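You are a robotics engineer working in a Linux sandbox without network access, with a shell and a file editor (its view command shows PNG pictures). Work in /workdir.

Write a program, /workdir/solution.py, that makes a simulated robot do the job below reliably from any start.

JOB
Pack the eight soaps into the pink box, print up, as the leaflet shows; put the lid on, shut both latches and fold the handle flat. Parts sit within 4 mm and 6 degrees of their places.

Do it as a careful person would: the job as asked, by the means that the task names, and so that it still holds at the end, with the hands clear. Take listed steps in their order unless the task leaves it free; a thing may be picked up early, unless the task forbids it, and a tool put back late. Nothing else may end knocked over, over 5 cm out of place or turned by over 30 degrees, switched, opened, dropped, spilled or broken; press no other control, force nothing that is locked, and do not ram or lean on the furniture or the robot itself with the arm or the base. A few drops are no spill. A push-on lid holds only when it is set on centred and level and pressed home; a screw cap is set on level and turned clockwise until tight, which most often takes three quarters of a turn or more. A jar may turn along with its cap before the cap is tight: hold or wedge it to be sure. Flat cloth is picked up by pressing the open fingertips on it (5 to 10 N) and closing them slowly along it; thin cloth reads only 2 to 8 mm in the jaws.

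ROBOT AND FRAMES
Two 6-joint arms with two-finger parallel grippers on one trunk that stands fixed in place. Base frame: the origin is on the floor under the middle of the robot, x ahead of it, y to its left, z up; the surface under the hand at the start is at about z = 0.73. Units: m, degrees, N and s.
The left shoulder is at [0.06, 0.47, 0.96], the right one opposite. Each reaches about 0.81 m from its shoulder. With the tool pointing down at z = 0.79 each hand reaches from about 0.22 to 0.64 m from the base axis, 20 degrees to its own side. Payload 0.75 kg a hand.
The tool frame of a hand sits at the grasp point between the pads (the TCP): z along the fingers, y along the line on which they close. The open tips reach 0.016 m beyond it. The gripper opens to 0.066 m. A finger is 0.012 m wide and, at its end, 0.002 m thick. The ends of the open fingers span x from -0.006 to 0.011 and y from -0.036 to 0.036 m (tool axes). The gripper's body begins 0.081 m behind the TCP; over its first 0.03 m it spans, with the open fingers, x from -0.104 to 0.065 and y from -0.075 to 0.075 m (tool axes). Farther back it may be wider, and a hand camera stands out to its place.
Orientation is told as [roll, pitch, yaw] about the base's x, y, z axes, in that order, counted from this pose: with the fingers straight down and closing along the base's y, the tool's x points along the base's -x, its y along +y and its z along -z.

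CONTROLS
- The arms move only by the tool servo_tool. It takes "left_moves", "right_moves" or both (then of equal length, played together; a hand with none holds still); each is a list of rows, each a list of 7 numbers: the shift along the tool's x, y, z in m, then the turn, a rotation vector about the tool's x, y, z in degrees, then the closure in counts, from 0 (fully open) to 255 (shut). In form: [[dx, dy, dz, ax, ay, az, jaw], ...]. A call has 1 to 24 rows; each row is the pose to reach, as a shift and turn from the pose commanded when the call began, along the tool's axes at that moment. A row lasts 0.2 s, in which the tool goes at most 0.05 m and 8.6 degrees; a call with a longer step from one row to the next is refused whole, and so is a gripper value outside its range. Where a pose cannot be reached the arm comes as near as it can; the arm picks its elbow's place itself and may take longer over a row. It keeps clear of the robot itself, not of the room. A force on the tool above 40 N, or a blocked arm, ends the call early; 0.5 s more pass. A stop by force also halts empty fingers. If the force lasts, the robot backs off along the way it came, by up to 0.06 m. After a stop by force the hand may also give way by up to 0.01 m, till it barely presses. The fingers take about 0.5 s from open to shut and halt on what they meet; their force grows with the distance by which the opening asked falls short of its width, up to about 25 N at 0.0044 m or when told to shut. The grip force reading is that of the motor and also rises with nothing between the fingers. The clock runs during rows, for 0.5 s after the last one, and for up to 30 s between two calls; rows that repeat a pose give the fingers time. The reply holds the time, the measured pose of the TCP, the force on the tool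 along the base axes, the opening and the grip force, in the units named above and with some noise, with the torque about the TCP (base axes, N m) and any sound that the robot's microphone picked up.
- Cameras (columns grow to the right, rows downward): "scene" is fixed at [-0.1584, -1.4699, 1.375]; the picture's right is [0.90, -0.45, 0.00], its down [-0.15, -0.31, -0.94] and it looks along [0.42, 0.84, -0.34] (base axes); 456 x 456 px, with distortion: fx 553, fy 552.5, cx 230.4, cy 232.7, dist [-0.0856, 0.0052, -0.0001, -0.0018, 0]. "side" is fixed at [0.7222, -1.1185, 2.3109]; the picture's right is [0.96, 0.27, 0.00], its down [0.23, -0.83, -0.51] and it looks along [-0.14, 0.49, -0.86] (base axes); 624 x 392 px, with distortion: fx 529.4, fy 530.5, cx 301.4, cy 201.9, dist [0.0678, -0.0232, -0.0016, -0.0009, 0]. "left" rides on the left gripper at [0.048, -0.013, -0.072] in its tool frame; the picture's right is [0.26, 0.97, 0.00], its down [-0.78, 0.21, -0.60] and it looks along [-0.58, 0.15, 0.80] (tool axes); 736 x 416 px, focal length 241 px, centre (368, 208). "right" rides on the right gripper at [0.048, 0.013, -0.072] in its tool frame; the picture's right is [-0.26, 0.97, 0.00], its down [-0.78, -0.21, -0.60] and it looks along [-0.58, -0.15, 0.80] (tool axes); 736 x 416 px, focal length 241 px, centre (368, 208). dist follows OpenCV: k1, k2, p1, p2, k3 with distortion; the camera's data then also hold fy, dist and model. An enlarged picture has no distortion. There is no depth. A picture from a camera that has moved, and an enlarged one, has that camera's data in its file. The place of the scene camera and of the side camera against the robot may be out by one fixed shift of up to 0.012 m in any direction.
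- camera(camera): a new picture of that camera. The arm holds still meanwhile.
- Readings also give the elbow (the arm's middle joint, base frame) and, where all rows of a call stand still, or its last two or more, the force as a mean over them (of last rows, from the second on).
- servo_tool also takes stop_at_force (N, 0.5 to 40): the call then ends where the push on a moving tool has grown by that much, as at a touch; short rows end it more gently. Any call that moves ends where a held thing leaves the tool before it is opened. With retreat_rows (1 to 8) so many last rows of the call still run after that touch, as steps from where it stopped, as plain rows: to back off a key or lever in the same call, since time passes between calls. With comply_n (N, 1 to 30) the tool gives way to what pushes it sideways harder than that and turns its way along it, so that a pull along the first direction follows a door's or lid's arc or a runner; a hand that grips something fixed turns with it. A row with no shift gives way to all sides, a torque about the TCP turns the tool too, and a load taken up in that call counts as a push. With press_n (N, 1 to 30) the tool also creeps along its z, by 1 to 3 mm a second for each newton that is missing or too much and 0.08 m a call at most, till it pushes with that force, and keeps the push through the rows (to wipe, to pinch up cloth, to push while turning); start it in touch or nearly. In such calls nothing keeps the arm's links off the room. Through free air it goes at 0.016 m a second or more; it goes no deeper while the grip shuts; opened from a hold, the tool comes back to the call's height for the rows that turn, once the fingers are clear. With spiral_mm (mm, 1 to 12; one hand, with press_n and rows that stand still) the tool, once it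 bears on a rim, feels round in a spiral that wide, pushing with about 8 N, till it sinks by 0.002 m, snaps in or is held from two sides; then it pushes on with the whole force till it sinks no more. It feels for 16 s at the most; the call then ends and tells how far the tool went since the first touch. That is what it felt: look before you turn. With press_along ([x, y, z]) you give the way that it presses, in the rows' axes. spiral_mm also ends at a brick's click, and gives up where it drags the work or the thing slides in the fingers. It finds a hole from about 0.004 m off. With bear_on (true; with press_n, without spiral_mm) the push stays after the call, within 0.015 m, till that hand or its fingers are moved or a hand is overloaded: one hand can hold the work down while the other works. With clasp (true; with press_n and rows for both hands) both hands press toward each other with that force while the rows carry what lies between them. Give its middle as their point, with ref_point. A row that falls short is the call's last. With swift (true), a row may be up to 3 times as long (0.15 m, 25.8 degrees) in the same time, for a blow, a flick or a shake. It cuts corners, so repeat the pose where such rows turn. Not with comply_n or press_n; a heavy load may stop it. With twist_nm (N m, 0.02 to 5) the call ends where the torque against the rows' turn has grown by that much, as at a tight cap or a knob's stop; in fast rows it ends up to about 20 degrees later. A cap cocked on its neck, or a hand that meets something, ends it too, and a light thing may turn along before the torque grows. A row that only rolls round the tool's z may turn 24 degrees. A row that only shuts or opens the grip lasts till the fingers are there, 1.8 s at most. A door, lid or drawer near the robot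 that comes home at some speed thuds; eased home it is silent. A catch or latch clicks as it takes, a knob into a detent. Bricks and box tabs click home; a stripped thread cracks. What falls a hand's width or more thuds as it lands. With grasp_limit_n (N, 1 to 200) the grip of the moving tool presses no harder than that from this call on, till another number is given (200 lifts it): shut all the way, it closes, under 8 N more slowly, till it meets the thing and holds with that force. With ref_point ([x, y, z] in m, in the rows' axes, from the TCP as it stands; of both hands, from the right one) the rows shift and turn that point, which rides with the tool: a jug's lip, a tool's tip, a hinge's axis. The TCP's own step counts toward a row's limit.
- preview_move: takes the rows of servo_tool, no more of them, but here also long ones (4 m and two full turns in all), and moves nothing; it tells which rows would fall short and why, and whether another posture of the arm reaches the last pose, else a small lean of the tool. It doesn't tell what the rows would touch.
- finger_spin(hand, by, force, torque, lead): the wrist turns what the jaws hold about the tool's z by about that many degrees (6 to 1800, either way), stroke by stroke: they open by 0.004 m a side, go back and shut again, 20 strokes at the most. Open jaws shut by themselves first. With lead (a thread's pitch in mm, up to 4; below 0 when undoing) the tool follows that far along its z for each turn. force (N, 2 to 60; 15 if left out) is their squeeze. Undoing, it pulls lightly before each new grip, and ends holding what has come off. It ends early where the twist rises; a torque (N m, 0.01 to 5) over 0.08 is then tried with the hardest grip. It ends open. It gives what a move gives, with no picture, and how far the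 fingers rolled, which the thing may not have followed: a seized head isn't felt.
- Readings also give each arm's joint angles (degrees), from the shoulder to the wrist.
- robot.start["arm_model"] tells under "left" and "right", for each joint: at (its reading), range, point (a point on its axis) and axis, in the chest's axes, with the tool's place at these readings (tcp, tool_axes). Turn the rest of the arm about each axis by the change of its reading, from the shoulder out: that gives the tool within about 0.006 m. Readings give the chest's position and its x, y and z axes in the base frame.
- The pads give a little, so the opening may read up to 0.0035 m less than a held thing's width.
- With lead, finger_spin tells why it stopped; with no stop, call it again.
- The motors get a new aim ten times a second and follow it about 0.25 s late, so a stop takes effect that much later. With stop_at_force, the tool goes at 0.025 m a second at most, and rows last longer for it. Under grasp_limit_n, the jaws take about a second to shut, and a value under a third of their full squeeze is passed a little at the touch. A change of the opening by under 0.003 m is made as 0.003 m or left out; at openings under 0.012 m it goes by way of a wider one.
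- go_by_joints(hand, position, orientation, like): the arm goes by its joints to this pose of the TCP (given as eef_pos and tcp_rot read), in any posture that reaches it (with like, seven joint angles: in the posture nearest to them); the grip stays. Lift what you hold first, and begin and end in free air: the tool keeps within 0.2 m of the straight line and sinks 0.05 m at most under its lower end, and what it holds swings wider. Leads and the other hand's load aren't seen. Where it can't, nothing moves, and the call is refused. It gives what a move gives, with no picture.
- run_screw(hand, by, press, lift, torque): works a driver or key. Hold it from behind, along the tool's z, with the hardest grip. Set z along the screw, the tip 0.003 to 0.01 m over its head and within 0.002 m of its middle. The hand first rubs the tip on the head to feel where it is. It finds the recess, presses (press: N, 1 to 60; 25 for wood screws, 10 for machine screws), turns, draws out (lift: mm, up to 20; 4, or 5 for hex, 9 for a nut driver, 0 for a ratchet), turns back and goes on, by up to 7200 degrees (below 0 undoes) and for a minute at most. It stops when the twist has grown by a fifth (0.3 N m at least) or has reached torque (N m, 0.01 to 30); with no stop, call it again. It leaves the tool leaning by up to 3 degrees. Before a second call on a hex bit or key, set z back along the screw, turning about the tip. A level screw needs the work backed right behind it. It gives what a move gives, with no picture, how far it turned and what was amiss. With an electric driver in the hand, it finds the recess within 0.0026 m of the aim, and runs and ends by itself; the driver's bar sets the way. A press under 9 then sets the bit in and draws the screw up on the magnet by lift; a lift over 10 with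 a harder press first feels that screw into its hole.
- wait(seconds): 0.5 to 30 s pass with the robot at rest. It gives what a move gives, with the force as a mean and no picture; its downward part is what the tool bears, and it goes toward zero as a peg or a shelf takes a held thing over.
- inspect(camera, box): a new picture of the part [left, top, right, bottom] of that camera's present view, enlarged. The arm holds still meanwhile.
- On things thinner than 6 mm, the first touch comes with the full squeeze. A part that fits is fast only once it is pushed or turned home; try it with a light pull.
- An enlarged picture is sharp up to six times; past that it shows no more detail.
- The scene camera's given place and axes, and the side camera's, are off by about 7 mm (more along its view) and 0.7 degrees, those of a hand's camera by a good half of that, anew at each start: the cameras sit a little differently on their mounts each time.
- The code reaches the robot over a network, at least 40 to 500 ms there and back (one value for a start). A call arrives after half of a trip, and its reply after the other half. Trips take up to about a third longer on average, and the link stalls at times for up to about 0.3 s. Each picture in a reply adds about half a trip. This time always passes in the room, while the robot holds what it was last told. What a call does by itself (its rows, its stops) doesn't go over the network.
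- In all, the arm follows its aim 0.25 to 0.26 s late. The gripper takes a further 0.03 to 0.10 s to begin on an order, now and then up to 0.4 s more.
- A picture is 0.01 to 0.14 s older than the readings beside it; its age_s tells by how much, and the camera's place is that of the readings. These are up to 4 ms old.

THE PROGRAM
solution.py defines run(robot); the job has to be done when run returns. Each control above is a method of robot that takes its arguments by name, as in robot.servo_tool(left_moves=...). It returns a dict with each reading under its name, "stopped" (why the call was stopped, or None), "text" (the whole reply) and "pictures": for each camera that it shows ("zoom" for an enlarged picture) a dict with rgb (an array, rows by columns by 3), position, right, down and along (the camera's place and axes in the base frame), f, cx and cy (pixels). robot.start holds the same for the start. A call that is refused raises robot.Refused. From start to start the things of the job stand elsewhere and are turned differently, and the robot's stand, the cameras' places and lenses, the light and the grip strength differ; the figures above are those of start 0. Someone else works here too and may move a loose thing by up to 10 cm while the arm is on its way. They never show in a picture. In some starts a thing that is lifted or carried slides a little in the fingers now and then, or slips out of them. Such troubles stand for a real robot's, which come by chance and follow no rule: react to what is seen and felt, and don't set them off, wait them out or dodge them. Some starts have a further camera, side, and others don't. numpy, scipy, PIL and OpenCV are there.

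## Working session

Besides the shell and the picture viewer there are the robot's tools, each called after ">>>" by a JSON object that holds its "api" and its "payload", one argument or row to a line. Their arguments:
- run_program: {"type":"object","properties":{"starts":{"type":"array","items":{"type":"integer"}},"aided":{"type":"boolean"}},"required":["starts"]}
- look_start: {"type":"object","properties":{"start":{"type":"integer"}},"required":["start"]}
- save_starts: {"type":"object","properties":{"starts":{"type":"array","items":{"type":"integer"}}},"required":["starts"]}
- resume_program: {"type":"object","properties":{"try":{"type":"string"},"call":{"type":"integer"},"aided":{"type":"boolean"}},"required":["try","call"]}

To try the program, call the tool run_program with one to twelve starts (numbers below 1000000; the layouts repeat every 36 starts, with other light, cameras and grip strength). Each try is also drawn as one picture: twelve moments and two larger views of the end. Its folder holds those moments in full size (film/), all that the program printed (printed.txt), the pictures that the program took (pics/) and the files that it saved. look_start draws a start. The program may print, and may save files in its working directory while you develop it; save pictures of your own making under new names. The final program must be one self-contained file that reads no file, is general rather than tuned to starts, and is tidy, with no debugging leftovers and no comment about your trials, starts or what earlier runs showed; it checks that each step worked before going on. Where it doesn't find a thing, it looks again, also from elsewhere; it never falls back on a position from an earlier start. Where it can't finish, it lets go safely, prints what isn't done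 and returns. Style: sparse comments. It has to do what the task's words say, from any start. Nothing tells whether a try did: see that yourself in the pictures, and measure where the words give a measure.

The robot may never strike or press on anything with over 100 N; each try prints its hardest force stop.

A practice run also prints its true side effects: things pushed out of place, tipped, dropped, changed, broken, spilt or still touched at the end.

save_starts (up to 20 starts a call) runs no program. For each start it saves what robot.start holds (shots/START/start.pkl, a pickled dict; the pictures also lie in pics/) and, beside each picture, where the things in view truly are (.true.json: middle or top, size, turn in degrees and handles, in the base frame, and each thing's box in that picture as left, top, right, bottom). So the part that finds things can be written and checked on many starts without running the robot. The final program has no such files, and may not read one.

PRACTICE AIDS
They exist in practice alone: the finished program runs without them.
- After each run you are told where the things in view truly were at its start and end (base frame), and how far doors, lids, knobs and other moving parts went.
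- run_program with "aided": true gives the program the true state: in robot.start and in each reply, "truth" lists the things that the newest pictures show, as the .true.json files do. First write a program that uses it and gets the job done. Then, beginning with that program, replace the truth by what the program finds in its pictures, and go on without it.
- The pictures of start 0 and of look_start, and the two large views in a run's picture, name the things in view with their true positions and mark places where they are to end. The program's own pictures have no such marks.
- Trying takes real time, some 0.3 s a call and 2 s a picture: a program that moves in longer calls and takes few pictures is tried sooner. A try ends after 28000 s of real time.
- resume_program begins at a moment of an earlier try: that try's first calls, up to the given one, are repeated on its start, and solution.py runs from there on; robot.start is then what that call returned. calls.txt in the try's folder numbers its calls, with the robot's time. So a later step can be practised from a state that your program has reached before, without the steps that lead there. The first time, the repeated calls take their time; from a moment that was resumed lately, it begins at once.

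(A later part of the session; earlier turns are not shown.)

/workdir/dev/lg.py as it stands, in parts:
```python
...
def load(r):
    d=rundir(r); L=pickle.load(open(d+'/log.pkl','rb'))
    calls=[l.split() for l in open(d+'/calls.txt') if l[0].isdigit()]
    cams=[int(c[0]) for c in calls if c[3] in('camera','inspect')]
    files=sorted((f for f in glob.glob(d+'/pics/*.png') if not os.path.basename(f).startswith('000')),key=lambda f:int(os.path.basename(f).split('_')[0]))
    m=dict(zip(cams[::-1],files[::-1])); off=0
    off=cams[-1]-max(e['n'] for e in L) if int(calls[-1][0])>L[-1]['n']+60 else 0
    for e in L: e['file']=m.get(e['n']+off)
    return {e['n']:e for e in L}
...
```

>>> {"api": "run_program", "payload": {
  "starts": [1008,1011,1014,1017,1020,1023,1026,1029,1032,1035,1038,1041]
}}

```text
start 1008: the program ran to its end; ended at 1144 s after 633 calls; force stops 0; side effects: none; picture: runs/038_start1008/film.png
truly, at the start (base frame, m): storage box middle [0.607, -0.239, 0.805], turned -43.0 degrees; soap pack middle [0.333, 0.2, 0.747], turned 78.0 degrees; soap pack middle [0.338, 0.059, 0.747], turned -73.0 degrees; soap pack middle [0.643, 0.22, 0.745], turned -110.0 degrees; soap pack middle [0.327, -0.117, 0.752], turned 87.0 degrees; soap pack middle [0.531, 0.224, 0.752], turned -99.0 degrees; soap pack middle [0.461, 0.044, 0.747], turned -79.0 degrees; soap pack middle [0.613, 0.039, 0.747], turned -75.0 degrees; soap pack middle [0.435, 0.21, 0.745], turned -105.0 degrees; soap box lid middle [0.479, -0.554, 0.741], turned -173.0 degrees; pink box left latch middle [0.494, -0.133, 0.841], turned to 168.0 degrees (shut 0.0, open 168.0)
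truly, at the end (base frame, m): storage box middle [0.493, -0.251, 0.805], turned -83.0 degrees; soap pack middle [0.5, -0.321, 0.75], turned 7.0 degrees; soap pack middle [0.485, -0.175, 0.75], turned -174.0 degrees; soap pack middle [0.5, -0.321, 0.818], turned -173.0 degrees; soap pack middle [0.492, -0.25, 0.799], turned 7.0 degrees; soap pack middle [0.492, -0.25, 0.755], turned 7.0 degrees; soap pack middle [0.485, -0.181, 0.785], turned -174.0 degrees; soap pack middle [0.5, -0.321, 0.785], turned -173.0 degrees; soap pack middle [0.485, -0.181, 0.818], turned -173.0 degrees; soap box lid middle [0.491, -0.25, 0.88], turned 97.0 degrees; pink box right latch middle [0.512, -0.413, 0.87], turned to 0.0 degrees (shut 0.0, open 168.0); soap lid carry handle middle [0.515, -0.247, 0.887], turned to -0.0 degrees (shut 0.0, open 90.0)
truly, parts that move: pink box left latch turns from 0 (shut) to 168 (open) degrees: 168 at the start, -0 to 168 on the way, 0 at the end; soap lid carry handle turns from 0 (shut) to 90 (open) degrees: 90 at the start, -0 to 92 on the way, -0 at the end; pink box right latch turns from 0 (shut) to 168 (open) degrees: 167.9 at the start, -0 to 168 on the way, 0 at the end
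Setback: the fingers have no room at the red soap
Setback: the fingers have no room at the red soap
Setback: the fingers have no room at the red soap
Setback: the fingers have no room at the red soap
Setback: the fingers have no room at the red soap
Setback: the fingers have no room at the red soap
Setback: the left arm was stopped
Setback: the red soap lies elsewhere
Not done: centring a red soap

start 1011: the program ran to its end; ended at 1055 s after 717 calls; force stops 0; side effects: none; picture: runs/038_start1011/film.png
truly, at the start (base frame, m): storage box middle [0.426, -0.316, 0.805], turned 0.0 degrees; soap pack middle [0.297, 0.18, 0.747], turned -107.0 degrees; soap pack middle [0.573, -0.158, 0.747], turned 172.0 degrees; soap pack middle [0.576, 0.201, 0.745], turned -102.0 degrees; soap pack middle [0.276, -0.054, 0.752], turned 108.0 degrees; soap pack middle [0.473, 0.17, 0.752], turned -96.0 degrees; soap pack middle [0.421, -0.021, 0.747], turned 70.0 degrees; soap pack middle [0.535, 0.004, 0.747], turned -104.0 degrees; soap pack middle [0.385, 0.168, 0.745], turned -90.0 degrees; soap box lid middle [0.395, -0.603, 0.741], turned 82.0 degrees; pink box left latch middle [0.27, -0.317, 0.841], turned to 168.0 degrees (shut 0.0, open 168.0); soap lid carry handle middle [0.395, -0.603, 0.773], turned to 90.0 degrees (shut 0.0, open 90.0)
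truly, at the end (base frame, m): storage box middle [0.492, -0.277, 0.805], turned -84.0 degrees; soap pack middle [0.499, -0.347, 0.785], turned 6.0 degrees; soap pack middle [0.5, -0.349, 0.75], turned -173.0 degrees; soap pack middle [0.5, -0.348, 0.818], turned 7.0 degrees; soap pack middle [0.492, -0.278, 0.755], turned 7.0 degrees; soap pack middle [0.492, -0.278, 0.799], turned 7.0 degrees; soap pack middle [0.484, -0.207, 0.785], turned 6.0 degrees; soap pack middle [0.484, -0.207, 0.75], turned 5.0 degrees; soap pack middle [0.484, -0.207, 0.818], turned -174.0 degrees; soap box lid middle [0.493, -0.278, 0.88], turned 96.0 degrees; pink box right latch middle [0.51, -0.44, 0.87], turned to 0.0 degrees (shut 0.0, open 168.0); soap lid carry handle middle [0.517, -0.275, 0.887], turned to -0.0 degrees (shut 0.0, open 90.0)
truly, parts that move: pink box left latch turns from 0 (shut) to 168 (open) degrees: 168 at the start, -0 to 168 on the way, 0 at the end; soap lid carry handle turns from 0 (shut) to 90 (open) degrees: 90 at the start, -0 to 92 on the way, -0 at the end; pink box right latch turns from 0 (shut) to 168 (open) degrees: 167.9 at the start, 0 to 167.9 on the way, 0 at the end
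Setback: a finger landed on the red soap
Setback: the right arm was stopped
Setback: the red soap lies elsewhere
Setback: the left arm was stopped
Setback: a latch has not shut
The box is packed and shut.

start 1014: the program ran to its end; ended at 971 s after 609 calls; force stops 0; side effects: none; picture: runs/038_start1014/film.png
truly, at the start (base frame, m): storage box middle [0.502, -0.217, 0.805], turned 89.0 degrees; soap pack middle [0.28, 0.212, 0.747], turned -93.0 degrees; soap pack middle [0.488, 0.046, 0.747], turned -97.0 degrees; soap pack middle [0.555, 0.32, 0.745], turned -163.0 degrees; soap pack middle [0.31, -0.083, 0.752], turned 83.0 degrees; soap pack middle [0.464, 0.192, 0.752], turned -88.0 degrees; soap pack middle [0.355, 0.06, 0.747], turned -112.0 degrees; soap pack middle [0.597, 0.044, 0.747], turned 112.0 degrees; soap pack middle [0.377, 0.216, 0.745], turned -80.0 degrees; soap box lid middle [0.448, -0.571, 0.741], turned -18.0 degrees; pink box left latch middle [0.499, -0.373, 0.841], turned to 168.0 degrees (shut 0.0, open 168.0)
truly, at the end (base frame, m): storage box middle [0.504, -0.218, 0.805], turned 89.0 degrees; soap pack middle [0.504, -0.291, 0.75], turned 179.0 degrees; soap pack middle [0.505, -0.149, 0.785], turned -1.0 degrees; soap pack middle [0.503, -0.289, 0.818], turned 179.0 degrees; soap pack middle [0.504, -0.218, 0.755], turned 0.0 degrees; soap pack middle [0.503, -0.219, 0.799], turned 180.0 degrees; soap pack middle [0.505, -0.149, 0.75], turned -180.0 degrees; soap pack middle [0.503, -0.288, 0.785], turned -2.0 degrees; soap pack middle [0.505, -0.15, 0.818], turned 0.0 degrees; soap box lid middle [0.504, -0.217, 0.88], turned -91.0 degrees; pink box left latch middle [0.501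, -0.381, 0.87], turned to 0.0 degrees (shut 0.0, open 168.0); soap lid carry handle middle [0.479, -0.217, 0.887], turned to -0.0 degrees (shut 0.0, open 90.0)
truly, parts that move: pink box left latch turns from 0 (shut) to 168 (open) degrees: 168 at the start, -0 to 168 on the way, 0 at the end; soap lid carry handle turns from 0 (shut) to 90 (open) degrees: 90 at the start, -0 to 91.7 on the way, -0 at the end; pink box right latch turns from 0 (shut) to 168 (open) degrees: 168 at the start, -0 to 168 on the way, 0 at the end
Setback: the red soap lies elsewhere
Setback: the right arm was stopped
The box is packed and shut.

start 1017: the program ran to its end; ended at 1156 s after 656 calls; force stops 0; side effects: none; picture: runs/038_start1017/film.png
truly, at the start (base frame, m): storage box middle [0.572, -0.27, 0.805], turned -180.0 degrees; soap pack middle [0.301, 0.121, 0.747], turned -84.0 degrees; soap pack middle [0.464, -0.001, 0.747], turned -87.0 degrees; soap pack middle [0.486, 0.145, 0.745], turned 92.0 degrees; soap pack middle [0.316, -0.146, 0.752], turned 38.0 degrees; soap pack middle [0.521, 0.291, 0.752], turned 5.0 degrees; soap pack middle [0.386, 0.005, 0.747], turned -88.0 degrees; soap pack middle [0.578, -0.018, 0.747], turned -123.0 degrees; soap pack middle [0.399, 0.228, 0.745], turned 97.0 degrees; soap box lid middle [0.488, -0.667, 0.741], turned -51.0 degrees; pink box right latch middle [0.416, -0.272, 0.841], turned to 168.0 degrees (shut 0.0, open 168.0)
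truly, at the end (base frame, m): storage box middle [0.46, -0.304, 0.805], turned -83.0 degrees; soap pack middle [0.451, -0.233, 0.785], turned 6.0 degrees; soap pack middle [0.469, -0.373, 0.75], turned -173.0 degrees; soap pack middle [0.452, -0.233, 0.818], turned 8.0 degrees; soap pack middle [0.459, -0.303, 0.799], turned -173.0 degrees; soap pack middle [0.46, -0.304, 0.755], turned -173.0 degrees; soap pack middle [0.451, -0.235, 0.75], turned -173.0 degrees; soap pack middle [0.469, -0.374, 0.785], turned -173.0 degrees; soap pack middle [0.47, -0.374, 0.818], turned 7.0 degrees; soap box lid middle [0.459, -0.303, 0.88], turned 97.0 degrees; pink box right latch middle [0.48, -0.466, 0.87], turned to 0.0 degrees (shut 0.0, open 168.0); soap lid carry handle middle [0.484, -0.299, 0.887], turned to -0.0 degrees (shut 0.0, open 90.0)
truly, parts that move: pink box right latch turns from 0 (shut) to 168 (open) degrees: 168 at the start, -0 to 168 on the way, 0 at the end; soap lid carry handle turns from 0 (shut) to 90 (open) degrees: 90 at the start, -0 to 92 on the way, -0 at the end; pink box left latch turns from 0 (shut) to 168 (open) degrees: 167.9 at the start, -0 to 168 on the way, 0 at the end
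Setback: the left arm was stopped
Setback: a latch has not shut
The box is packed and shut.

start 1020: the program ran to its end; ended at 1266 s after 749 calls; force stops 0; side effects: none; picture: runs/038_start1020/film.png
truly, at the start (base frame, m): storage box middle [0.502, -0.269, 0.805], turned -7.0 degrees; soap pack middle [0.294, 0.156, 0.747], turned -78.0 degrees; soap pack middle [0.478, -0.009, 0.747], turned -95.0 degrees; soap pack middle [0.584, 0.115, 0.745], turned 103.0 degrees; soap pack middle [0.282, -0.03, 0.752], turned -85.0 degrees; soap pack middle [0.489, 0.153, 0.752], turned -86.0 degrees; soap pack middle [0.378, -0.001, 0.747], turned -96.0 degrees; soap pack middle [0.597, -0.089, 0.747], turned -7.0 degrees; soap pack middle [0.389, 0.185, 0.745], turned -101.0 degrees; soap box lid middle [0.452, -0.669, 0.741], turned 139.0 degrees; pink box left latch middle [0.348, -0.248, 0.841], turned to 168.0 degrees (shut 0.0, open 168.0)
truly, at the end (base frame, m): storage box middle [0.439, -0.285, 0.805], turned 95.0 degrees; soap pack middle [0.433, -0.215, 0.785], turned 4.0 degrees; soap pack middle [0.445, -0.355, 0.785], turned 5.0 degrees; soap pack middle [0.446, -0.355, 0.818], turned 5.0 degrees; soap pack middle [0.439, -0.284, 0.755], turned 5.0 degrees; soap pack middle [0.44, -0.284, 0.799], turned -175.0 degrees; soap pack middle [0.433, -0.213, 0.75], turned -175.0 degrees; soap pack middle [0.445, -0.355, 0.75], turned 5.0 degrees; soap pack middle [0.434, -0.214, 0.818], turned 5.0 degrees; soap box lid middle [0.438, -0.284, 0.88], turned 95.0 degrees; pink box left latch middle [0.453, -0.447, 0.87], turned to 0.0 degrees (shut 0.0, open 168.0); soap lid carry handle middle [0.463, -0.282, 0.887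], turned to -0.0 degrees (shut 0.0, open 90.0)
truly, parts that move: pink box left latch turns from 0 (shut) to 168 (open) degrees: 168 at the start, 0 to 168 on the way, 0 at the end; soap lid carry handle turns from 0 (shut) to 90 (open) degrees: 90 at the start, -0 to 92 on the way, -0 at the end; pink box right latch turns from 0 (shut) to 168 (open) degrees: 168 at the start, 0 to 168 on the way, 0 at the end
Setback: a finger landed on the green soap
Setback: the left arm was stopped
Setback: the right arm was stopped
Setback: the right arm was stopped
Setback: a latch has not shut
The box is packed and shut.

start 1023: the program ran to its end; ended at 1065 s after 634 calls; force stops 0; side effects: none; picture: runs/038_start1023/film.png
truly, at the start (base frame, m): storage box middle [0.452, -0.234, 0.805], turned 15.0 degrees; soap pack middle [0.297, 0.239, 0.747], turned -98.0 degrees; soap pack middle [0.498, -0.029, 0.747], turned 10.0 degrees; soap pack middle [0.647, 0.282, 0.745], turned 81.0 degrees; soap pack middle [0.283, 0.039, 0.752], turned -100.0 degrees; soap pack middle [0.497, 0.258, 0.752], turned -140.0 degrees; soap pack middle [0.386, 0.038, 0.747], turned -88.0 degrees; soap pack middle [0.628, 0.052, 0.747], turned -103.0 degrees; soap pack middle [0.383, 0.17, 0.745], turned -94.0 degrees; soap box lid middle [0.569, -0.6, 0.741], turned -36.0 degrees; pink box left latch middle [0.301, -0.274, 0.841], turned to 168.0 degrees (shut 0.0, open 168.0)
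truly, at the end (base frame, m): storage box middle [0.418, -0.277, 0.805], turned -80.0 degrees; soap pack middle [0.43, -0.345, 0.785], turned 10.0 degrees; soap pack middle [0.407, -0.208, 0.818], turned 10.0 degrees; soap pack middle [0.418, -0.277, 0.755], turned -170.0 degrees; soap pack middle [0.418, -0.277, 0.799], turned 11.0 degrees; soap pack middle [0.432, -0.346, 0.75], turned -171.0 degrees; soap pack middle [0.407, -0.208, 0.785], turned -170.0 degrees; soap pack middle [0.431, -0.347, 0.818], turned 10.0 degrees; soap box lid middle [0.419, -0.277, 0.88], turned -80.0 degrees; pink box right latch middle [0.446, -0.437, 0.87], turned to 0.0 degrees (shut 0.0, open 168.0); soap lid carry handle middle [0.395, -0.282, 0.887], turned to -0.0 degrees (shut 0.0, open 90.0)
truly, parts that move: pink box left latch turns from 0 (shut) to 168 (open) degrees: 168 at the start, -0 to 168 on the way, 0 at the end; soap lid carry handle turns from 0 (shut) to 90 (open) degrees: 90 at the start, -0 to 92 on the way, -0 at the end; pink box right latch turns from 0 (shut) to 168 (open) degrees: 168 at the start, 0 to 168 on the way, 0 at the end
Setback: the green soap lies elsewhere
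Setback: the left arm was stopped
Setback: the left arm was stopped
Setback: the right arm was stopped
The box is packed and shut.

start 1026: the program ran to its end; ended at 849 s after 562 calls; force stops 0; side effects: none; picture: runs/038_start1026/film.png
truly, at the start (base frame, m): storage box middle [0.309, -0.2, 0.805], turned 93.0 degrees; soap pack middle [0.25, 0.228, 0.747], turned -81.0 degrees; soap pack middle [0.502, -0.112, 0.747], turned 161.0 degrees; soap pack middle [0.508, 0.188, 0.745], turned -95.0 degrees; soap pack middle [0.233, 0.07, 0.752], turned -90.0 degrees; soap pack middle [0.42, 0.234, 0.752], turned -95.0 degrees; soap pack middle [0.372, 0.057, 0.747], turned -112.0 degrees; soap pack middle [0.507, 0.075, 0.747], turned -1.0 degrees; soap pack middle [0.336, 0.2, 0.745], turned -90.0 degrees; soap box lid middle [0.426, -0.55, 0.741], turned 159.0 degrees; pink box right latch middle [0.3, -0.045, 0.841], turned to 168.0 degrees (shut 0.0, open 168.0); pink box left latch middle [0.317, -0.356, 0.841], turned to 168.0 degrees (shut 0.0, open 168.0); leaflet middle [0.72, 0.148, 0.863], turned -85.0 degrees; soap lid carry handle middle [0.425, -0.55, 0.773], turned to 90.0 degrees (shut 0.0, open 90.0)
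truly, at the end (base frame, m): storage box middle [0.43, -0.234, 0.805], turned 98.0 degrees; soap pack middle [0.44, -0.304, 0.785], turned -173.0 degrees; soap pack middle [0.42, -0.164, 0.75], turned -171.0 degrees; soap pack middle [0.441, -0.304, 0.818], turned 8.0 degrees; soap pack middle [0.429, -0.235, 0.799], turned 8.0 degrees; soap pack middle [0.43, -0.234, 0.755], turned -172.0 degrees; soap pack middle [0.441, -0.304, 0.75], turned -174.0 degrees; soap pack middle [0.42, -0.165, 0.785], turned -173.0 degrees; soap pack middle [0.42, -0.164, 0.818], turned -172.0 degrees; soap box lid middle [0.43, -0.233, 0.88], turned 98.0 degrees; pink box left latch middle [0.452, -0.395, 0.87], turned to 0.0 degrees (shut 0.0, open 168.0); soap lid carry handle middle [0.455, -0.229, 0.887], turned to -0.0 degrees (shut 0.0, open 90.0)
truly, parts that move: pink box right latch turns from 0 (shut) to 168 (open) degrees: 168 at the start, -0 to 168 on the way, 0 at the end; pink box left latch turns from 0 (shut) to 168 (open) degrees: 168 at the start, 0 to 168 on the way, 0 at the end; soap lid carry handle turns from 0 (shut) to 90 (open) degrees: 90 at the start, -0 to 92 on the way, -0 at the end
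The box is packed and shut.

start 1029: the program ran to its end; ended at 1014 s after 592 calls; force stops 0; side effects: none; picture: runs/038_start1029/film.png
truly, at the start (base frame, m): storage box middle [0.459, -0.231, 0.805], turned 161.0 degrees; soap pack middle [0.288, 0.239, 0.747], turned -120.0 degrees; soap pack middle [0.471, 0.041, 0.747], turned -89.0 degrees; soap pack middle [0.595, 0.173, 0.745], turned -62.0 degrees; soap pack middle [0.285, 0.05, 0.752], turned -87.0 degrees; soap pack middle [0.479, 0.213, 0.752], turned -91.0 degrees; soap pack middle [0.384, 0.024, 0.747], turned -81.0 degrees; soap pack middle [0.583, -0.043, 0.747], turned 0.0 degrees; soap pack middle [0.386, 0.19, 0.745], turned 90.0 degrees; soap box lid middle [0.539, -0.634, 0.741], turned -12.0 degrees; pink box right latch middle [0.312, -0.18, 0.841], turned to 168.0 degrees (shut 0.0, open 168.0)
truly, at the end (base frame, m): storage box middle [0.436, -0.257, 0.805], turned 98.0 degrees; soap pack middle [0.426, -0.186, 0.785], turned -172.0 degrees; soap pack middle [0.447, -0.327, 0.785], turned -172.0 degrees; soap pack middle [0.447, -0.326, 0.818], turned -171.0 degrees; soap pack middle [0.436, -0.257, 0.755], turned -172.0 degrees; soap pack middle [0.436, -0.257, 0.799], turned -172.0 degrees; soap pack middle [0.448, -0.327, 0.75], turned -174.0 degrees; soap pack middle [0.427, -0.187, 0.818], turned -172.0 degrees; soap box lid middle [0.436, -0.257, 0.88], turned -82.0 degrees; pink box left latch middle [0.459, -0.418, 0.87], turned to 0.0 degrees (shut 0.0, open 168.0); soap lid carry handle middle [0.411, -0.261, 0.887], turned to -0.0 degrees (shut 0.0, open 90.0)
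truly, parts that move: pink box right latch turns from 0 (shut) to 168 (open) degrees: 168 at the start, -0 to 168 on the way, 0 at the end; soap lid carry handle turns from 0 (shut) to 90 (open) degrees: 90 at the start, -0 to 92 on the way, -0 at the end; pink box left latch turns from 0 (shut) to 168 (open) degrees: 168 at the start, -0 to 168 on the way, 0 at the end
The box is packed and shut.

start 1032: the program ran to its end; ended at 1023 s after 592 calls; force stops 0; side effects: none; picture: runs/038_start1032/film.png
truly, at the start (base frame, m): storage box middle [0.527, -0.218, 0.805], turned 96.0 degrees; soap pack middle [0.334, 0.265, 0.747], turned -77.0 degrees; soap pack middle [0.465, 0.058, 0.747], turned -91.0 degrees; soap pack middle [0.563, 0.251, 0.745], turned -82.0 degrees; soap pack middle [0.318, -0.149, 0.752], turned 11.0 degrees; soap pack middle [0.446, 0.233, 0.752], turned -110.0 degrees; soap pack middle [0.385, 0.042, 0.747], turned -86.0 degrees; soap pack middle [0.566, 0.04, 0.747], turned -84.0 degrees; soap pack middle [0.295, 0.036, 0.745], turned 101.0 degrees; soap box lid middle [0.44, -0.6, 0.741], turned -151.0 degrees; pink box left latch middle [0.544, -0.373, 0.841], turned to 168.0 degrees (shut 0.0, open 168.0)
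truly, at the end (base frame, m): storage box middle [0.488, -0.226, 0.805], turned 88.0 degrees; soap pack middle [0.49, -0.156, 0.785], turned 178.0 degrees; soap pack middle [0.486, -0.298, 0.75], turned 179.0 degrees; soap pack middle [0.486, -0.296, 0.818], turned -1.0 degrees; soap pack middle [0.487, -0.226, 0.799], turned 179.0 degrees; soap pack middle [0.487, -0.229, 0.755], turned -1.0 degrees; soap pack middle [0.491, -0.155, 0.75], turned 179.0 degrees; soap pack middle [0.486, -0.297, 0.785], turned 178.0 degrees; soap pack middle [0.489, -0.154, 0.818], turned 179.0 degrees; soap box lid middle [0.486, -0.227, 0.88], turned 88.0 degrees; pink box left latch middle [0.483, -0.389, 0.87], turned to 0.0 degrees (shut 0.0, open 168.0); soap lid carry handle middle [0.511, -0.228, 0.887], turned to -0.0 degrees (shut 0.0, open 90.0)
truly, parts that move: pink box left latch turns from 0 (shut) to 168 (open) degrees: 168 at the start, 0 to 168 on the way, 0 at the end; soap lid carry handle turns from 0 (shut) to 90 (open) degrees: 90 at the start, -0 to 92 on the way, -0 at the end; pink box right latch turns from 0 (shut) to 168 (open) degrees: 168 at the start, -0 to 168 on the way, 0 at the end
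Setback: the right arm was stopped
The box is packed and shut.

start 1035: the program ran to its end; ended at 1036 s after 692 calls; force stops 0; side effects: none; picture: runs/038_start1035/film.png
truly, at the start (base frame, m): storage box middle [0.391, -0.15, 0.805], turned -83.0 degrees; soap pack middle [0.291, 0.281, 0.747], turned -89.0 degrees; soap pack middle [0.478, 0.119, 0.747], turned -89.0 degrees; soap pack middle [0.583, 0.252, 0.745], turned -79.0 degrees; soap pack middle [0.291, 0.112, 0.752], turned -92.0 degrees; soap pack middle [0.479, 0.286, 0.752], turned -85.0 degrees; soap pack middle [0.586, 0.057, 0.747], turned -72.0 degrees; soap pack middle [0.596, -0.166, 0.747], turned 115.0 degrees; soap pack middle [0.381, 0.29, 0.745], turned -82.0 degrees; soap box lid middle [0.58, -0.54, 0.741], turned 91.0 degrees; pink box left latch middle [0.373, 0.005, 0.841], turned to 168.0 degrees (shut 0.0, open 168.0); pink box right latch middle [0.409, -0.305, 0.841], turned to 168.0 degrees (shut 0.0, open 168.0)
truly, at the end (base frame, m): storage box middle [0.4, -0.224, 0.805], turned -83.0 degrees; soap pack middle [0.39, -0.155, 0.75], turned 7.0 degrees; soap pack middle [0.409, -0.295, 0.75], turned 6.0 degrees; soap pack middle [0.408, -0.294, 0.818], turned -172.0 degrees; soap pack middle [0.399, -0.224, 0.755], turned -172.0 degrees; soap pack middle [0.399, -0.224, 0.799], turned 8.0 degrees; soap pack middle [0.408, -0.295, 0.785], turned 8.0 degrees; soap pack middle [0.391, -0.155, 0.818], turned 8.0 degrees; soap box lid middle [0.399, -0.224, 0.88], turned -83.0 degrees; pink box right latch middle [0.42, -0.386, 0.87], turned to 0.0 degrees (shut 0.0, open 168.0); soap lid carry handle middle [0.374, -0.227, 0.887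], turned to -0.0 degrees (shut 0.0, open 90.0)
truly, parts that move: pink box left latch turns from 0 (shut) to 168 (open) degrees: 168 at the start, -0 to 168 on the way, 0 at the end; pink box right latch turns from 0 (shut) to 168 (open) degrees: 168 at the start, 0 to 168 on the way, 0 at the end; soap lid carry handle turns from 0 (shut) to 90 (open) degrees: 90 at the start, -0 to 90 on the way, -0 at the end
Setback: the left arm was stopped
The box is packed and shut.

start 1038: the program ran to its end; ended at 1243 s after 843 calls; force stops 0; side effects: none; picture: runs/038_start1038/film.png
truly, at the start (base frame, m): storage box middle [0.426, -0.258, 0.805], turned -87.0 degrees; soap pack middle [0.295, 0.207, 0.747], turned -104.0 degrees; soap pack middle [0.487, 0.003, 0.747], turned -91.0 degrees; soap pack middle [0.56, 0.28, 0.745], turned 100.0 degrees; soap pack middle [0.278, 0.018, 0.752], turned -86.0 degrees; soap pack middle [0.466, 0.182, 0.752], turned 91.0 degrees; soap pack middle [0.363, -0.007, 0.747], turned -84.0 degrees; soap pack middle [0.595, -0.055, 0.747], turned -106.0 degrees; soap pack middle [0.383, 0.158, 0.745], turned -91.0 degrees; soap box lid middle [0.425, -0.579, 0.741], turned 8.0 degrees; pink box left latch middle [0.419, -0.102, 0.841], turned to 168.0 degrees (shut 0.0, open 168.0); pink box right latch middle [0.433, -0.414, 0.841], turned to 168.0 degrees (shut 0.0, open 168.0); soap lid carry handle middle [0.426, -0.579, 0.773], turned to 90.0 degrees (shut 0.0, open 90.0)
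truly, at the end (base frame, m): storage box middle [0.426, -0.268, 0.805], turned -87.0 degrees; soap pack middle [0.423, -0.198, 0.75], turned -176.0 degrees; soap pack middle [0.428, -0.338, 0.785], turned -177.0 degrees; soap pack middle [0.424, -0.197, 0.818], turned -177.0 degrees; soap pack middle [0.427, -0.267, 0.755], turned -177.0 degrees; soap pack middle [0.425, -0.268, 0.799], turned 3.0 degrees; soap pack middle [0.428, -0.339, 0.75], turned -177.0 degrees; soap pack middle [0.422, -0.198, 0.785], turned -177.0 degrees; soap pack middle [0.43, -0.337, 0.818], turned -177.0 degrees; soap box lid middle [0.425, -0.268, 0.88], turned 93.0 degrees; pink box right latch middle [0.434, -0.431, 0.87], turned to 0.0 degrees (shut 0.0, open 168.0); soap lid carry handle middle [0.45, -0.267, 0.887], turned to -0.0 degrees (shut 0.0, open 90.0)
truly, parts that move: pink box left latch turns from 0 (shut) to 168 (open) degrees: 168 at the start, -0 to 168 on the way, 0 at the end; pink box right latch turns from 0 (shut) to 168 (open) degrees: 168 at the start, -0 to 168 on the way, 0 at the end; soap lid carry handle turns from 0 (shut) to 90 (open) degrees: 90 at the start, -0 to 92 on the way, -0 at the end
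Setback: the cream soap is not where it was
Setback: the lid does not go down
Setback: the lid lay askew
Setback: a latch has not shut
The box is packed and shut.

start 1041: the program ran to its end; ended at 1298 s after 665 calls; force stops 0; side effects: none; picture: runs/038_start1041/film.png
truly, at the start (base frame, m): storage box middle [0.562, -0.321, 0.805], turned 167.0 degrees; soap pack middle [0.278, 0.106, 0.747], turned -76.0 degrees; soap pack middle [0.474, -0.108, 0.747], turned -91.0 degrees; soap pack middle [0.579, 0.101, 0.745], turned 87.0 degrees; soap pack middle [0.324, -0.038, 0.752], turned 134.0 degrees; soap pack middle [0.469, 0.191, 0.752], turned -86.0 degrees; soap pack middle [0.295, -0.311, 0.747], turned -77.0 degrees; soap pack middle [0.557, -0.066, 0.747], turned -86.0 degrees; soap pack middle [0.37, 0.2, 0.745], turned -88.0 degrees; soap box lid middle [0.474, -0.691, 0.741], turned 147.0 degrees; pink box right latch middle [0.411, -0.286, 0.841], turned to 168.0 degrees (shut 0.0, open 168.0)
truly, at the end (base frame, m): storage box middle [0.477, -0.263, 0.805], turned 98.0 degrees; soap pack middle [0.468, -0.192, 0.785], turned 8.0 degrees; soap pack middle [0.468, -0.19, 0.75], turned 9.0 degrees; soap pack middle [0.488, -0.333, 0.818], turned 8.0 degrees; soap pack middle [0.478, -0.261, 0.755], turned 8.0 degrees; soap pack middle [0.476, -0.262, 0.799], turned 8.0 degrees; soap pack middle [0.487, -0.333, 0.785], turned 8.0 degrees; soap pack middle [0.488, -0.332, 0.75], turned -172.0 degrees; soap pack middle [0.469, -0.193, 0.818], turned 8.0 degrees; soap box lid middle [0.477, -0.262, 0.88], turned 98.0 degrees; pink box left latch middle [0.499, -0.424, 0.87], turned to 0.0 degrees (shut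 0.0, open 168.0); soap lid carry handle middle [0.502, -0.258, 0.887], turned to -0.0 degrees (shut 0.0, open 90.0)
truly, parts that move: pink box right latch turns from 0 (shut) to 168 (open) degrees: 168 at the start, 0 to 168 on the way, 0 at the end; soap lid carry handle turns from 0 (shut) to 90 (open) degrees: 90 at the start, -0 to 92 on the way, -0 at the end; pink box left latch turns from 0 (shut) to 168 (open) degrees: 168 at the start, -0 to 168 on the way, 0 at the end
Setback: the right arm was stopped
Setback: the red soap lies elsewhere
Setback: the lid lies elsewhere
The box is packed and shut.
```

```bash
cd /workdir/runs; ls 038_start1008; head -c 1500 038_start1008/calls.txt; echo; grep -il "stop" 038_*/calls.txt; grep -i "stop" 038_*/calls.txt | cut -c1-250 | head -30
```

```text
calls.txt
film
film.png
pics
printed.txt
solution.py
1 2.9 s servo_tool
2 5.1 s servo_tool
3 6.7 s servo_tool
4 7.0 s camera
5 8.8 s servo_tool
6 9.0 s camera
7 9.6 s camera
8 13.4 s servo_tool
9 13.7 s camera
10 16.8 s servo_tool
11 17.1 s camera
12 22.7 s servo_tool
13 23.0 s camera
14 25.9 s servo_tool
15 29.0 s servo_tool
16 30.5 s servo_tool
17 30.8 s camera
18 32.6 s servo_tool
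19 32.8 s camera
20 35.0 s servo_tool
21 35.3 s camera
22 38.5 s servo_tool
23 38.8 s camera
24 41.8 s servo_tool
25 42.0 s camera
26 45.1 s servo_tool
27 45.5 s camera
28 56.9 s servo_tool
29 60.7 s servo_tool
30 61.0 s camera
31 62.8 s servo_tool
32 64.0 s servo_tool
33 65.6 s servo_tool
34 67.2 s servo_tool
35 71.4 s servo_tool
36 73.0 s servo_tool
37 74.8 s servo_tool
38 79.6 s servo_tool
39 79.9 s camera
40 87.2 s servo_tool
41 87.5 s camera
42 87.9 s camera
43 90.1 s servo_tool
44 90.5 s camera
45 92.1 s servo_tool
46 93.3 s servo_tool
47 94.6 s servo_tool
48 95.8 s servo_tool
49 97.4 s servo_tool
50 99.0 s servo_tool
51 101.6 s servo_tool
52 101.8 s camera
53 102.2 s camera
54 108.2 s servo_tool
55 109.4 s servo_tool
56 109.7 s camera
57 115.3 s servo_tool
58 116.5 s servo_tool
59 117.7 s servo_tool
60 118.0 s camera
61 119.7 s servo_tool
62 120.1 s camera
63 124.9 s servo_tool
64 127.1 s servo_tool
65 127.3 s camera
66 130.0 s servo_tool
67 133.0 s servo_tool
68 134.4 s servo_tool
69 136.0 s servo_tool
70 137.8 s servo_tool
71 138.1 s camera
72 140.5 s servo_tool
73 141.7 s servo_tool
74 142.9 s servo_tool
75 144.1 s servo_tool
76 145.2 s s
```

View /workdir/runs/038_start1008/film.png

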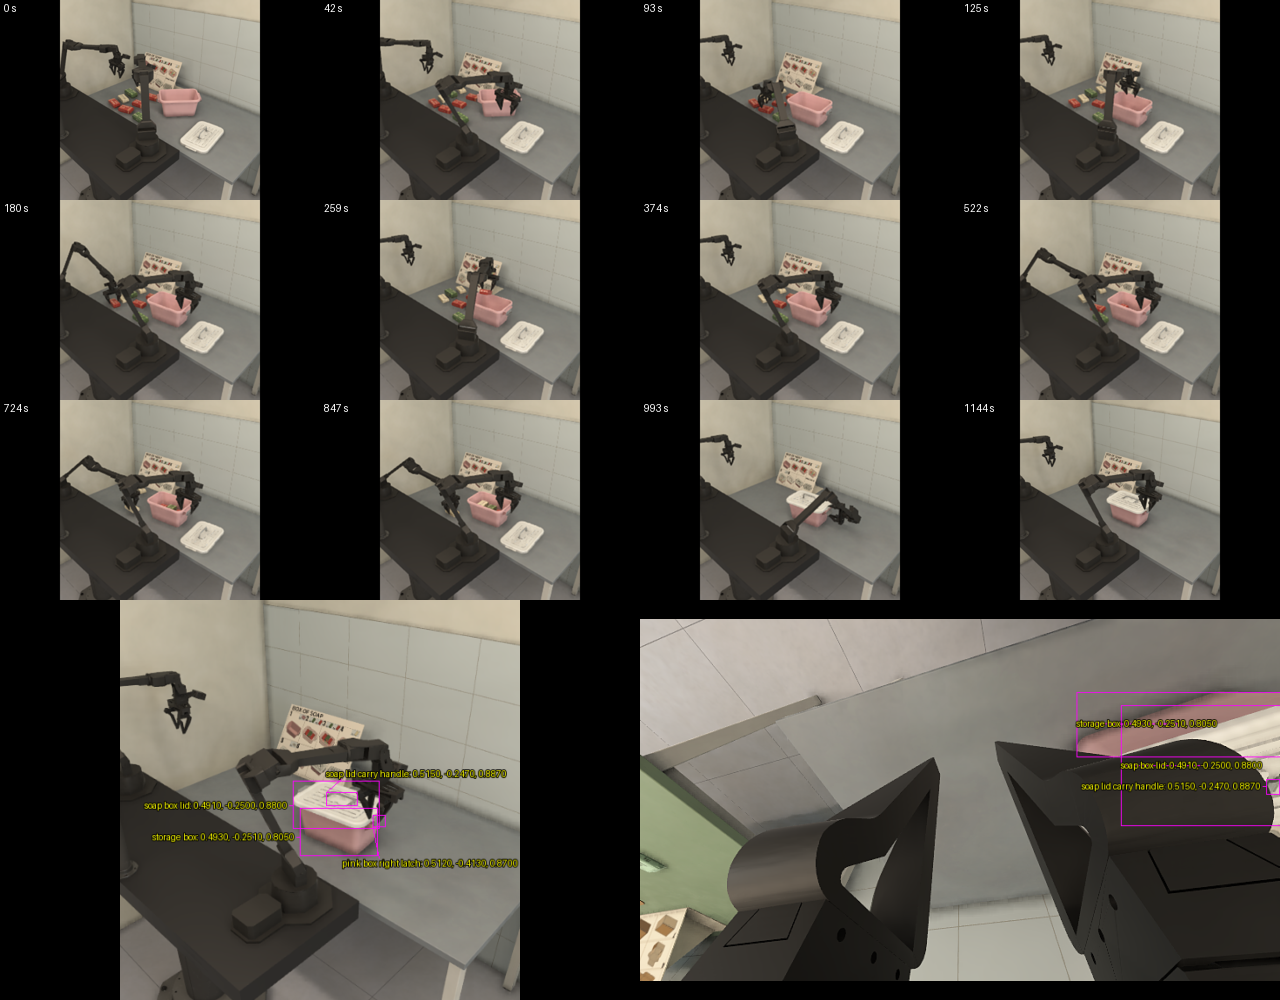

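```bash
cd /workdir/runs/038_start1008; awk '$2>150 && $2<480 {printf "%s:%s:%s ", $1,$2,substr($4,1,1)}' calls.txt; echo; ls pics/*.png | sed 's/pics.//;s/.png//' | tr '\n' ' ' | cut -c1-1500; cat ../../dev/pv.py
```

```text
82:154.4:s 83:156.6:s 84:156.9:c 85:169.6:s 86:174.1:s 87:174.3:c 88:175.9:s 89:177.1:s 90:178.2:s 91:180.1:s 92:181.7:s 93:183.6:s 94:185.0:s 95:186.6:s 96:187.6:g 97:193.0:s 98:193.4:c 99:193.9:c 100:206.2:s 101:206.4:c 102:208.0:s 103:209.2:s 104:210.4:s 105:212.0:s 106:213.6:s 107:215.8:s 108:216.0:c 109:216.4:c 110:219.7:s 111:219.9:c 112:222.5:s 113:222.8:c 114:224.8:s 115:226.4:s 116:228.6:s 117:232.8:s 118:236.4:s 119:236.7:c 120:240.7:s 121:241.0:c 122:241.4:c 123:243.5:s 124:243.9:c 125:245.6:s 126:246.9:s 127:248.6:s 128:251.2:s 129:251.4:c 130:251.9:c 131:257.8:s 132:259.1:s 133:259.4:c 134:265.0:s 135:266.2:s 136:267.4:s 137:267.8:c 138:269.5:s 139:269.8:c 140:274.6:s 141:276.9:s 142:277.2:c 143:286.7:s 144:290.9:s 145:291.2:c 146:292.7:s 147:294.1:s 148:295.7:s 149:298.1:s 150:298.4:c 151:304.4:s 152:308.8:s 153:309.1:c 154:311.1:s 155:312.5:s 156:314.6:s 157:319.3:s 158:324.9:s 159:326.8:s 160:327.1:c 161:328.7:s 162:329.9:s 163:331.2:s 164:332.4:s 165:333.5:s 166:334.7:s 167:335.9:s 168:337.8:s 169:339.4:s 170:341.7:s 171:342.1:c 172:348.0:s 173:348.3:c 174:353.7:s 175:354.9:s 176:355.2:c 177:355.6:c 178:357.6:s 179:357.8:c 180:362.4:s 181:364.6:s 182:364.8:c 183:374.2:s 184:378.2:s 185:378.5:c 186:380.6:s 187:380.8:c 188:382.9:s 189:383.2:c 190:384.9:s 191:385.2:c 192:387.1:s 193:387.4:c 194:394.2:s 195:394.6:c 196:396.6:s 197:396.9:c 198:397.3:c 199:398.7:s 200:399.9:s 201:401.1:s 202:402.2:s 203:404.0:s 204:405.7:s 205:408.3:s 206:408.6:c 207:409.0:c 208:414.0:s 209:414.2:c 210:417.1:s 211:417.4:c 212:419.4:s 213:420.8:s 214:423.0:s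 215:427.4:s 216:431.0:s 217:431.2:c 218:437.3:s 219:439.1:s 220:439.4:c 221:439.8:c 222:442.2:s 223:442.5:c 224:442.9:c 225:444.6:s 226:445.8:s 227:447.0:s 228:448.2:s 229:449.4:s 230:450.6:s 231:451.8:s 232:453.3:s 233:454.5:s 234:456.1:s 235:457.9:s 236:458.2:c 237:458.6:c 238:464.6:s 239:468.2:s 240:468.5:c 241:472.8:s 242:474.0:s 243:475.1:s 244:475.4:c 245:477.3:s 246:477.7:c 
000_left 000_right 000_scene 000_side 005_right 007_right 008_right 011_right 013_right 016_right 021_left 023_left 026_left 028_left 031_left 033_left 037_right 049_right 052_right 053_right 055_right 065_right 066_right 070_right 075_right 077_right 081_right 088_right 097_right 100_right 104_right 108_left 121_left 122_left 125_left 132_left 133_left 136_left 138_left 145_right 147_right 148_right 150_right 156_right 157_right 161_right 165_right 167_right 171_right 175_left 180_left 184_left 192_right 203_right 206_right 209_right 210_right 212_right 215_right 219_left 221_left 223_left 225_left 227_left 230_left 232_left 233_left 241_left 242_left 244_left 247_left 253_right 256_right 258_right 260_right 261_right 273_right 274_right 278_right 282_right 284_right 287_right 289_right 293_left 307_left 310_right 312_right 314_right 328_right 329_right 332_right 340_right 342_right 346_right 348_right 350_right 359_right 360_right 362_right 363_right 367_right 369_right 371_right 377_right 380_right 381_right 384_right 385_right 390_right 391_right 394_right 402_right 404_right 408_right 411_left 418_left 421_left 422_left 425_left 432_right 434_right 435_right 437_right 447_right 448_right 452_right 460_right 462_right 465_right 468_left 479_left 481_left 488_left 491_left 493_left 502_right 504_right 505_right 507_right 508_right 516_right 519_right 525_right 527_right 530_right 531_right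 533_right 535_right 536_right 538_right 540_right 546_right 549_right 553_right 554_
from lg import *
out=[]
for a in sys.argv[3:]:
    s,ns=a.split(':'); L=load(s if '_' in s else '022_start'+s)
    for n in ns.split(','):
        e=L[int(n)]; i=img(e); v=view(e); cv2.putText(i,s,(60,14),0,.5,(0,255,255),1)
        for k,P,known in e['poses']:
            if abs(P[0,3])>.01: dots(i,v,inv(e['cam'])@P,FACE[k][::1 if k in('box','lid') else 5],(0,255,0) if known else (0,0,255))
        out.append(i)
mont(out,int(sys.argv[1]),'/workdir/pics/m.png',float(sys.argv[2]))
```

```bash
cd /workdir/dev; cat > pc.py <<'E'
# montage of a plain run's pictures by call number: pc.py cols scale RUN a b   (or RUN n,n,n)
import sys,glob,cv2,numpy as np,os
cols,scale,run=int(sys.argv[1]),float(sys.argv[2]),sys.argv[3]
d=glob.glob('/workdir/runs/'+run.replace('_','_start'))[0]
calls=[l.split() for l in open(d+'/calls.txt')]
cams=[(int(c[0]),c[1]) for c in calls if c[3]=='camera']
pics=sorted(f for f in glob.glob(d+'/pics/*.png') if not os.path.basename(f).startswith('000'))
pics.sort(key=lambda f:int(os.path.basename(f).split('_')[0]))
assert len(cams)==len(pics),(len(cams),len(pics))
want=(lambda n:int(sys.argv[4])<=n<=int(sys.argv[5])) if len(sys.argv)>5 else (lambda n:str(n) in sys.argv[4].split(','))
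out=[]
for (n,t),f in zip(cams,pics):
    if want(n):
        i=cv2.resize(cv2.imread(f),None,fx=scale,fy=scale,interpolation=cv2.INTER_AREA); cv2.putText(i,f'{n} {t}s {os.path.basename(f)[:5]}',(4,14),0,.5,(0,255,255),1); out.append(i)
while len(out)%cols: out.append(out[0]*0)
cv2.imwrite('/workdir/pics/m.png',np.vstack([np.hstack(out[i:i+cols]) for i in range(0,len(out),cols)]))
E
python pc.py 4 0.6 038_1008 130 240
```

```text
(no output)
```

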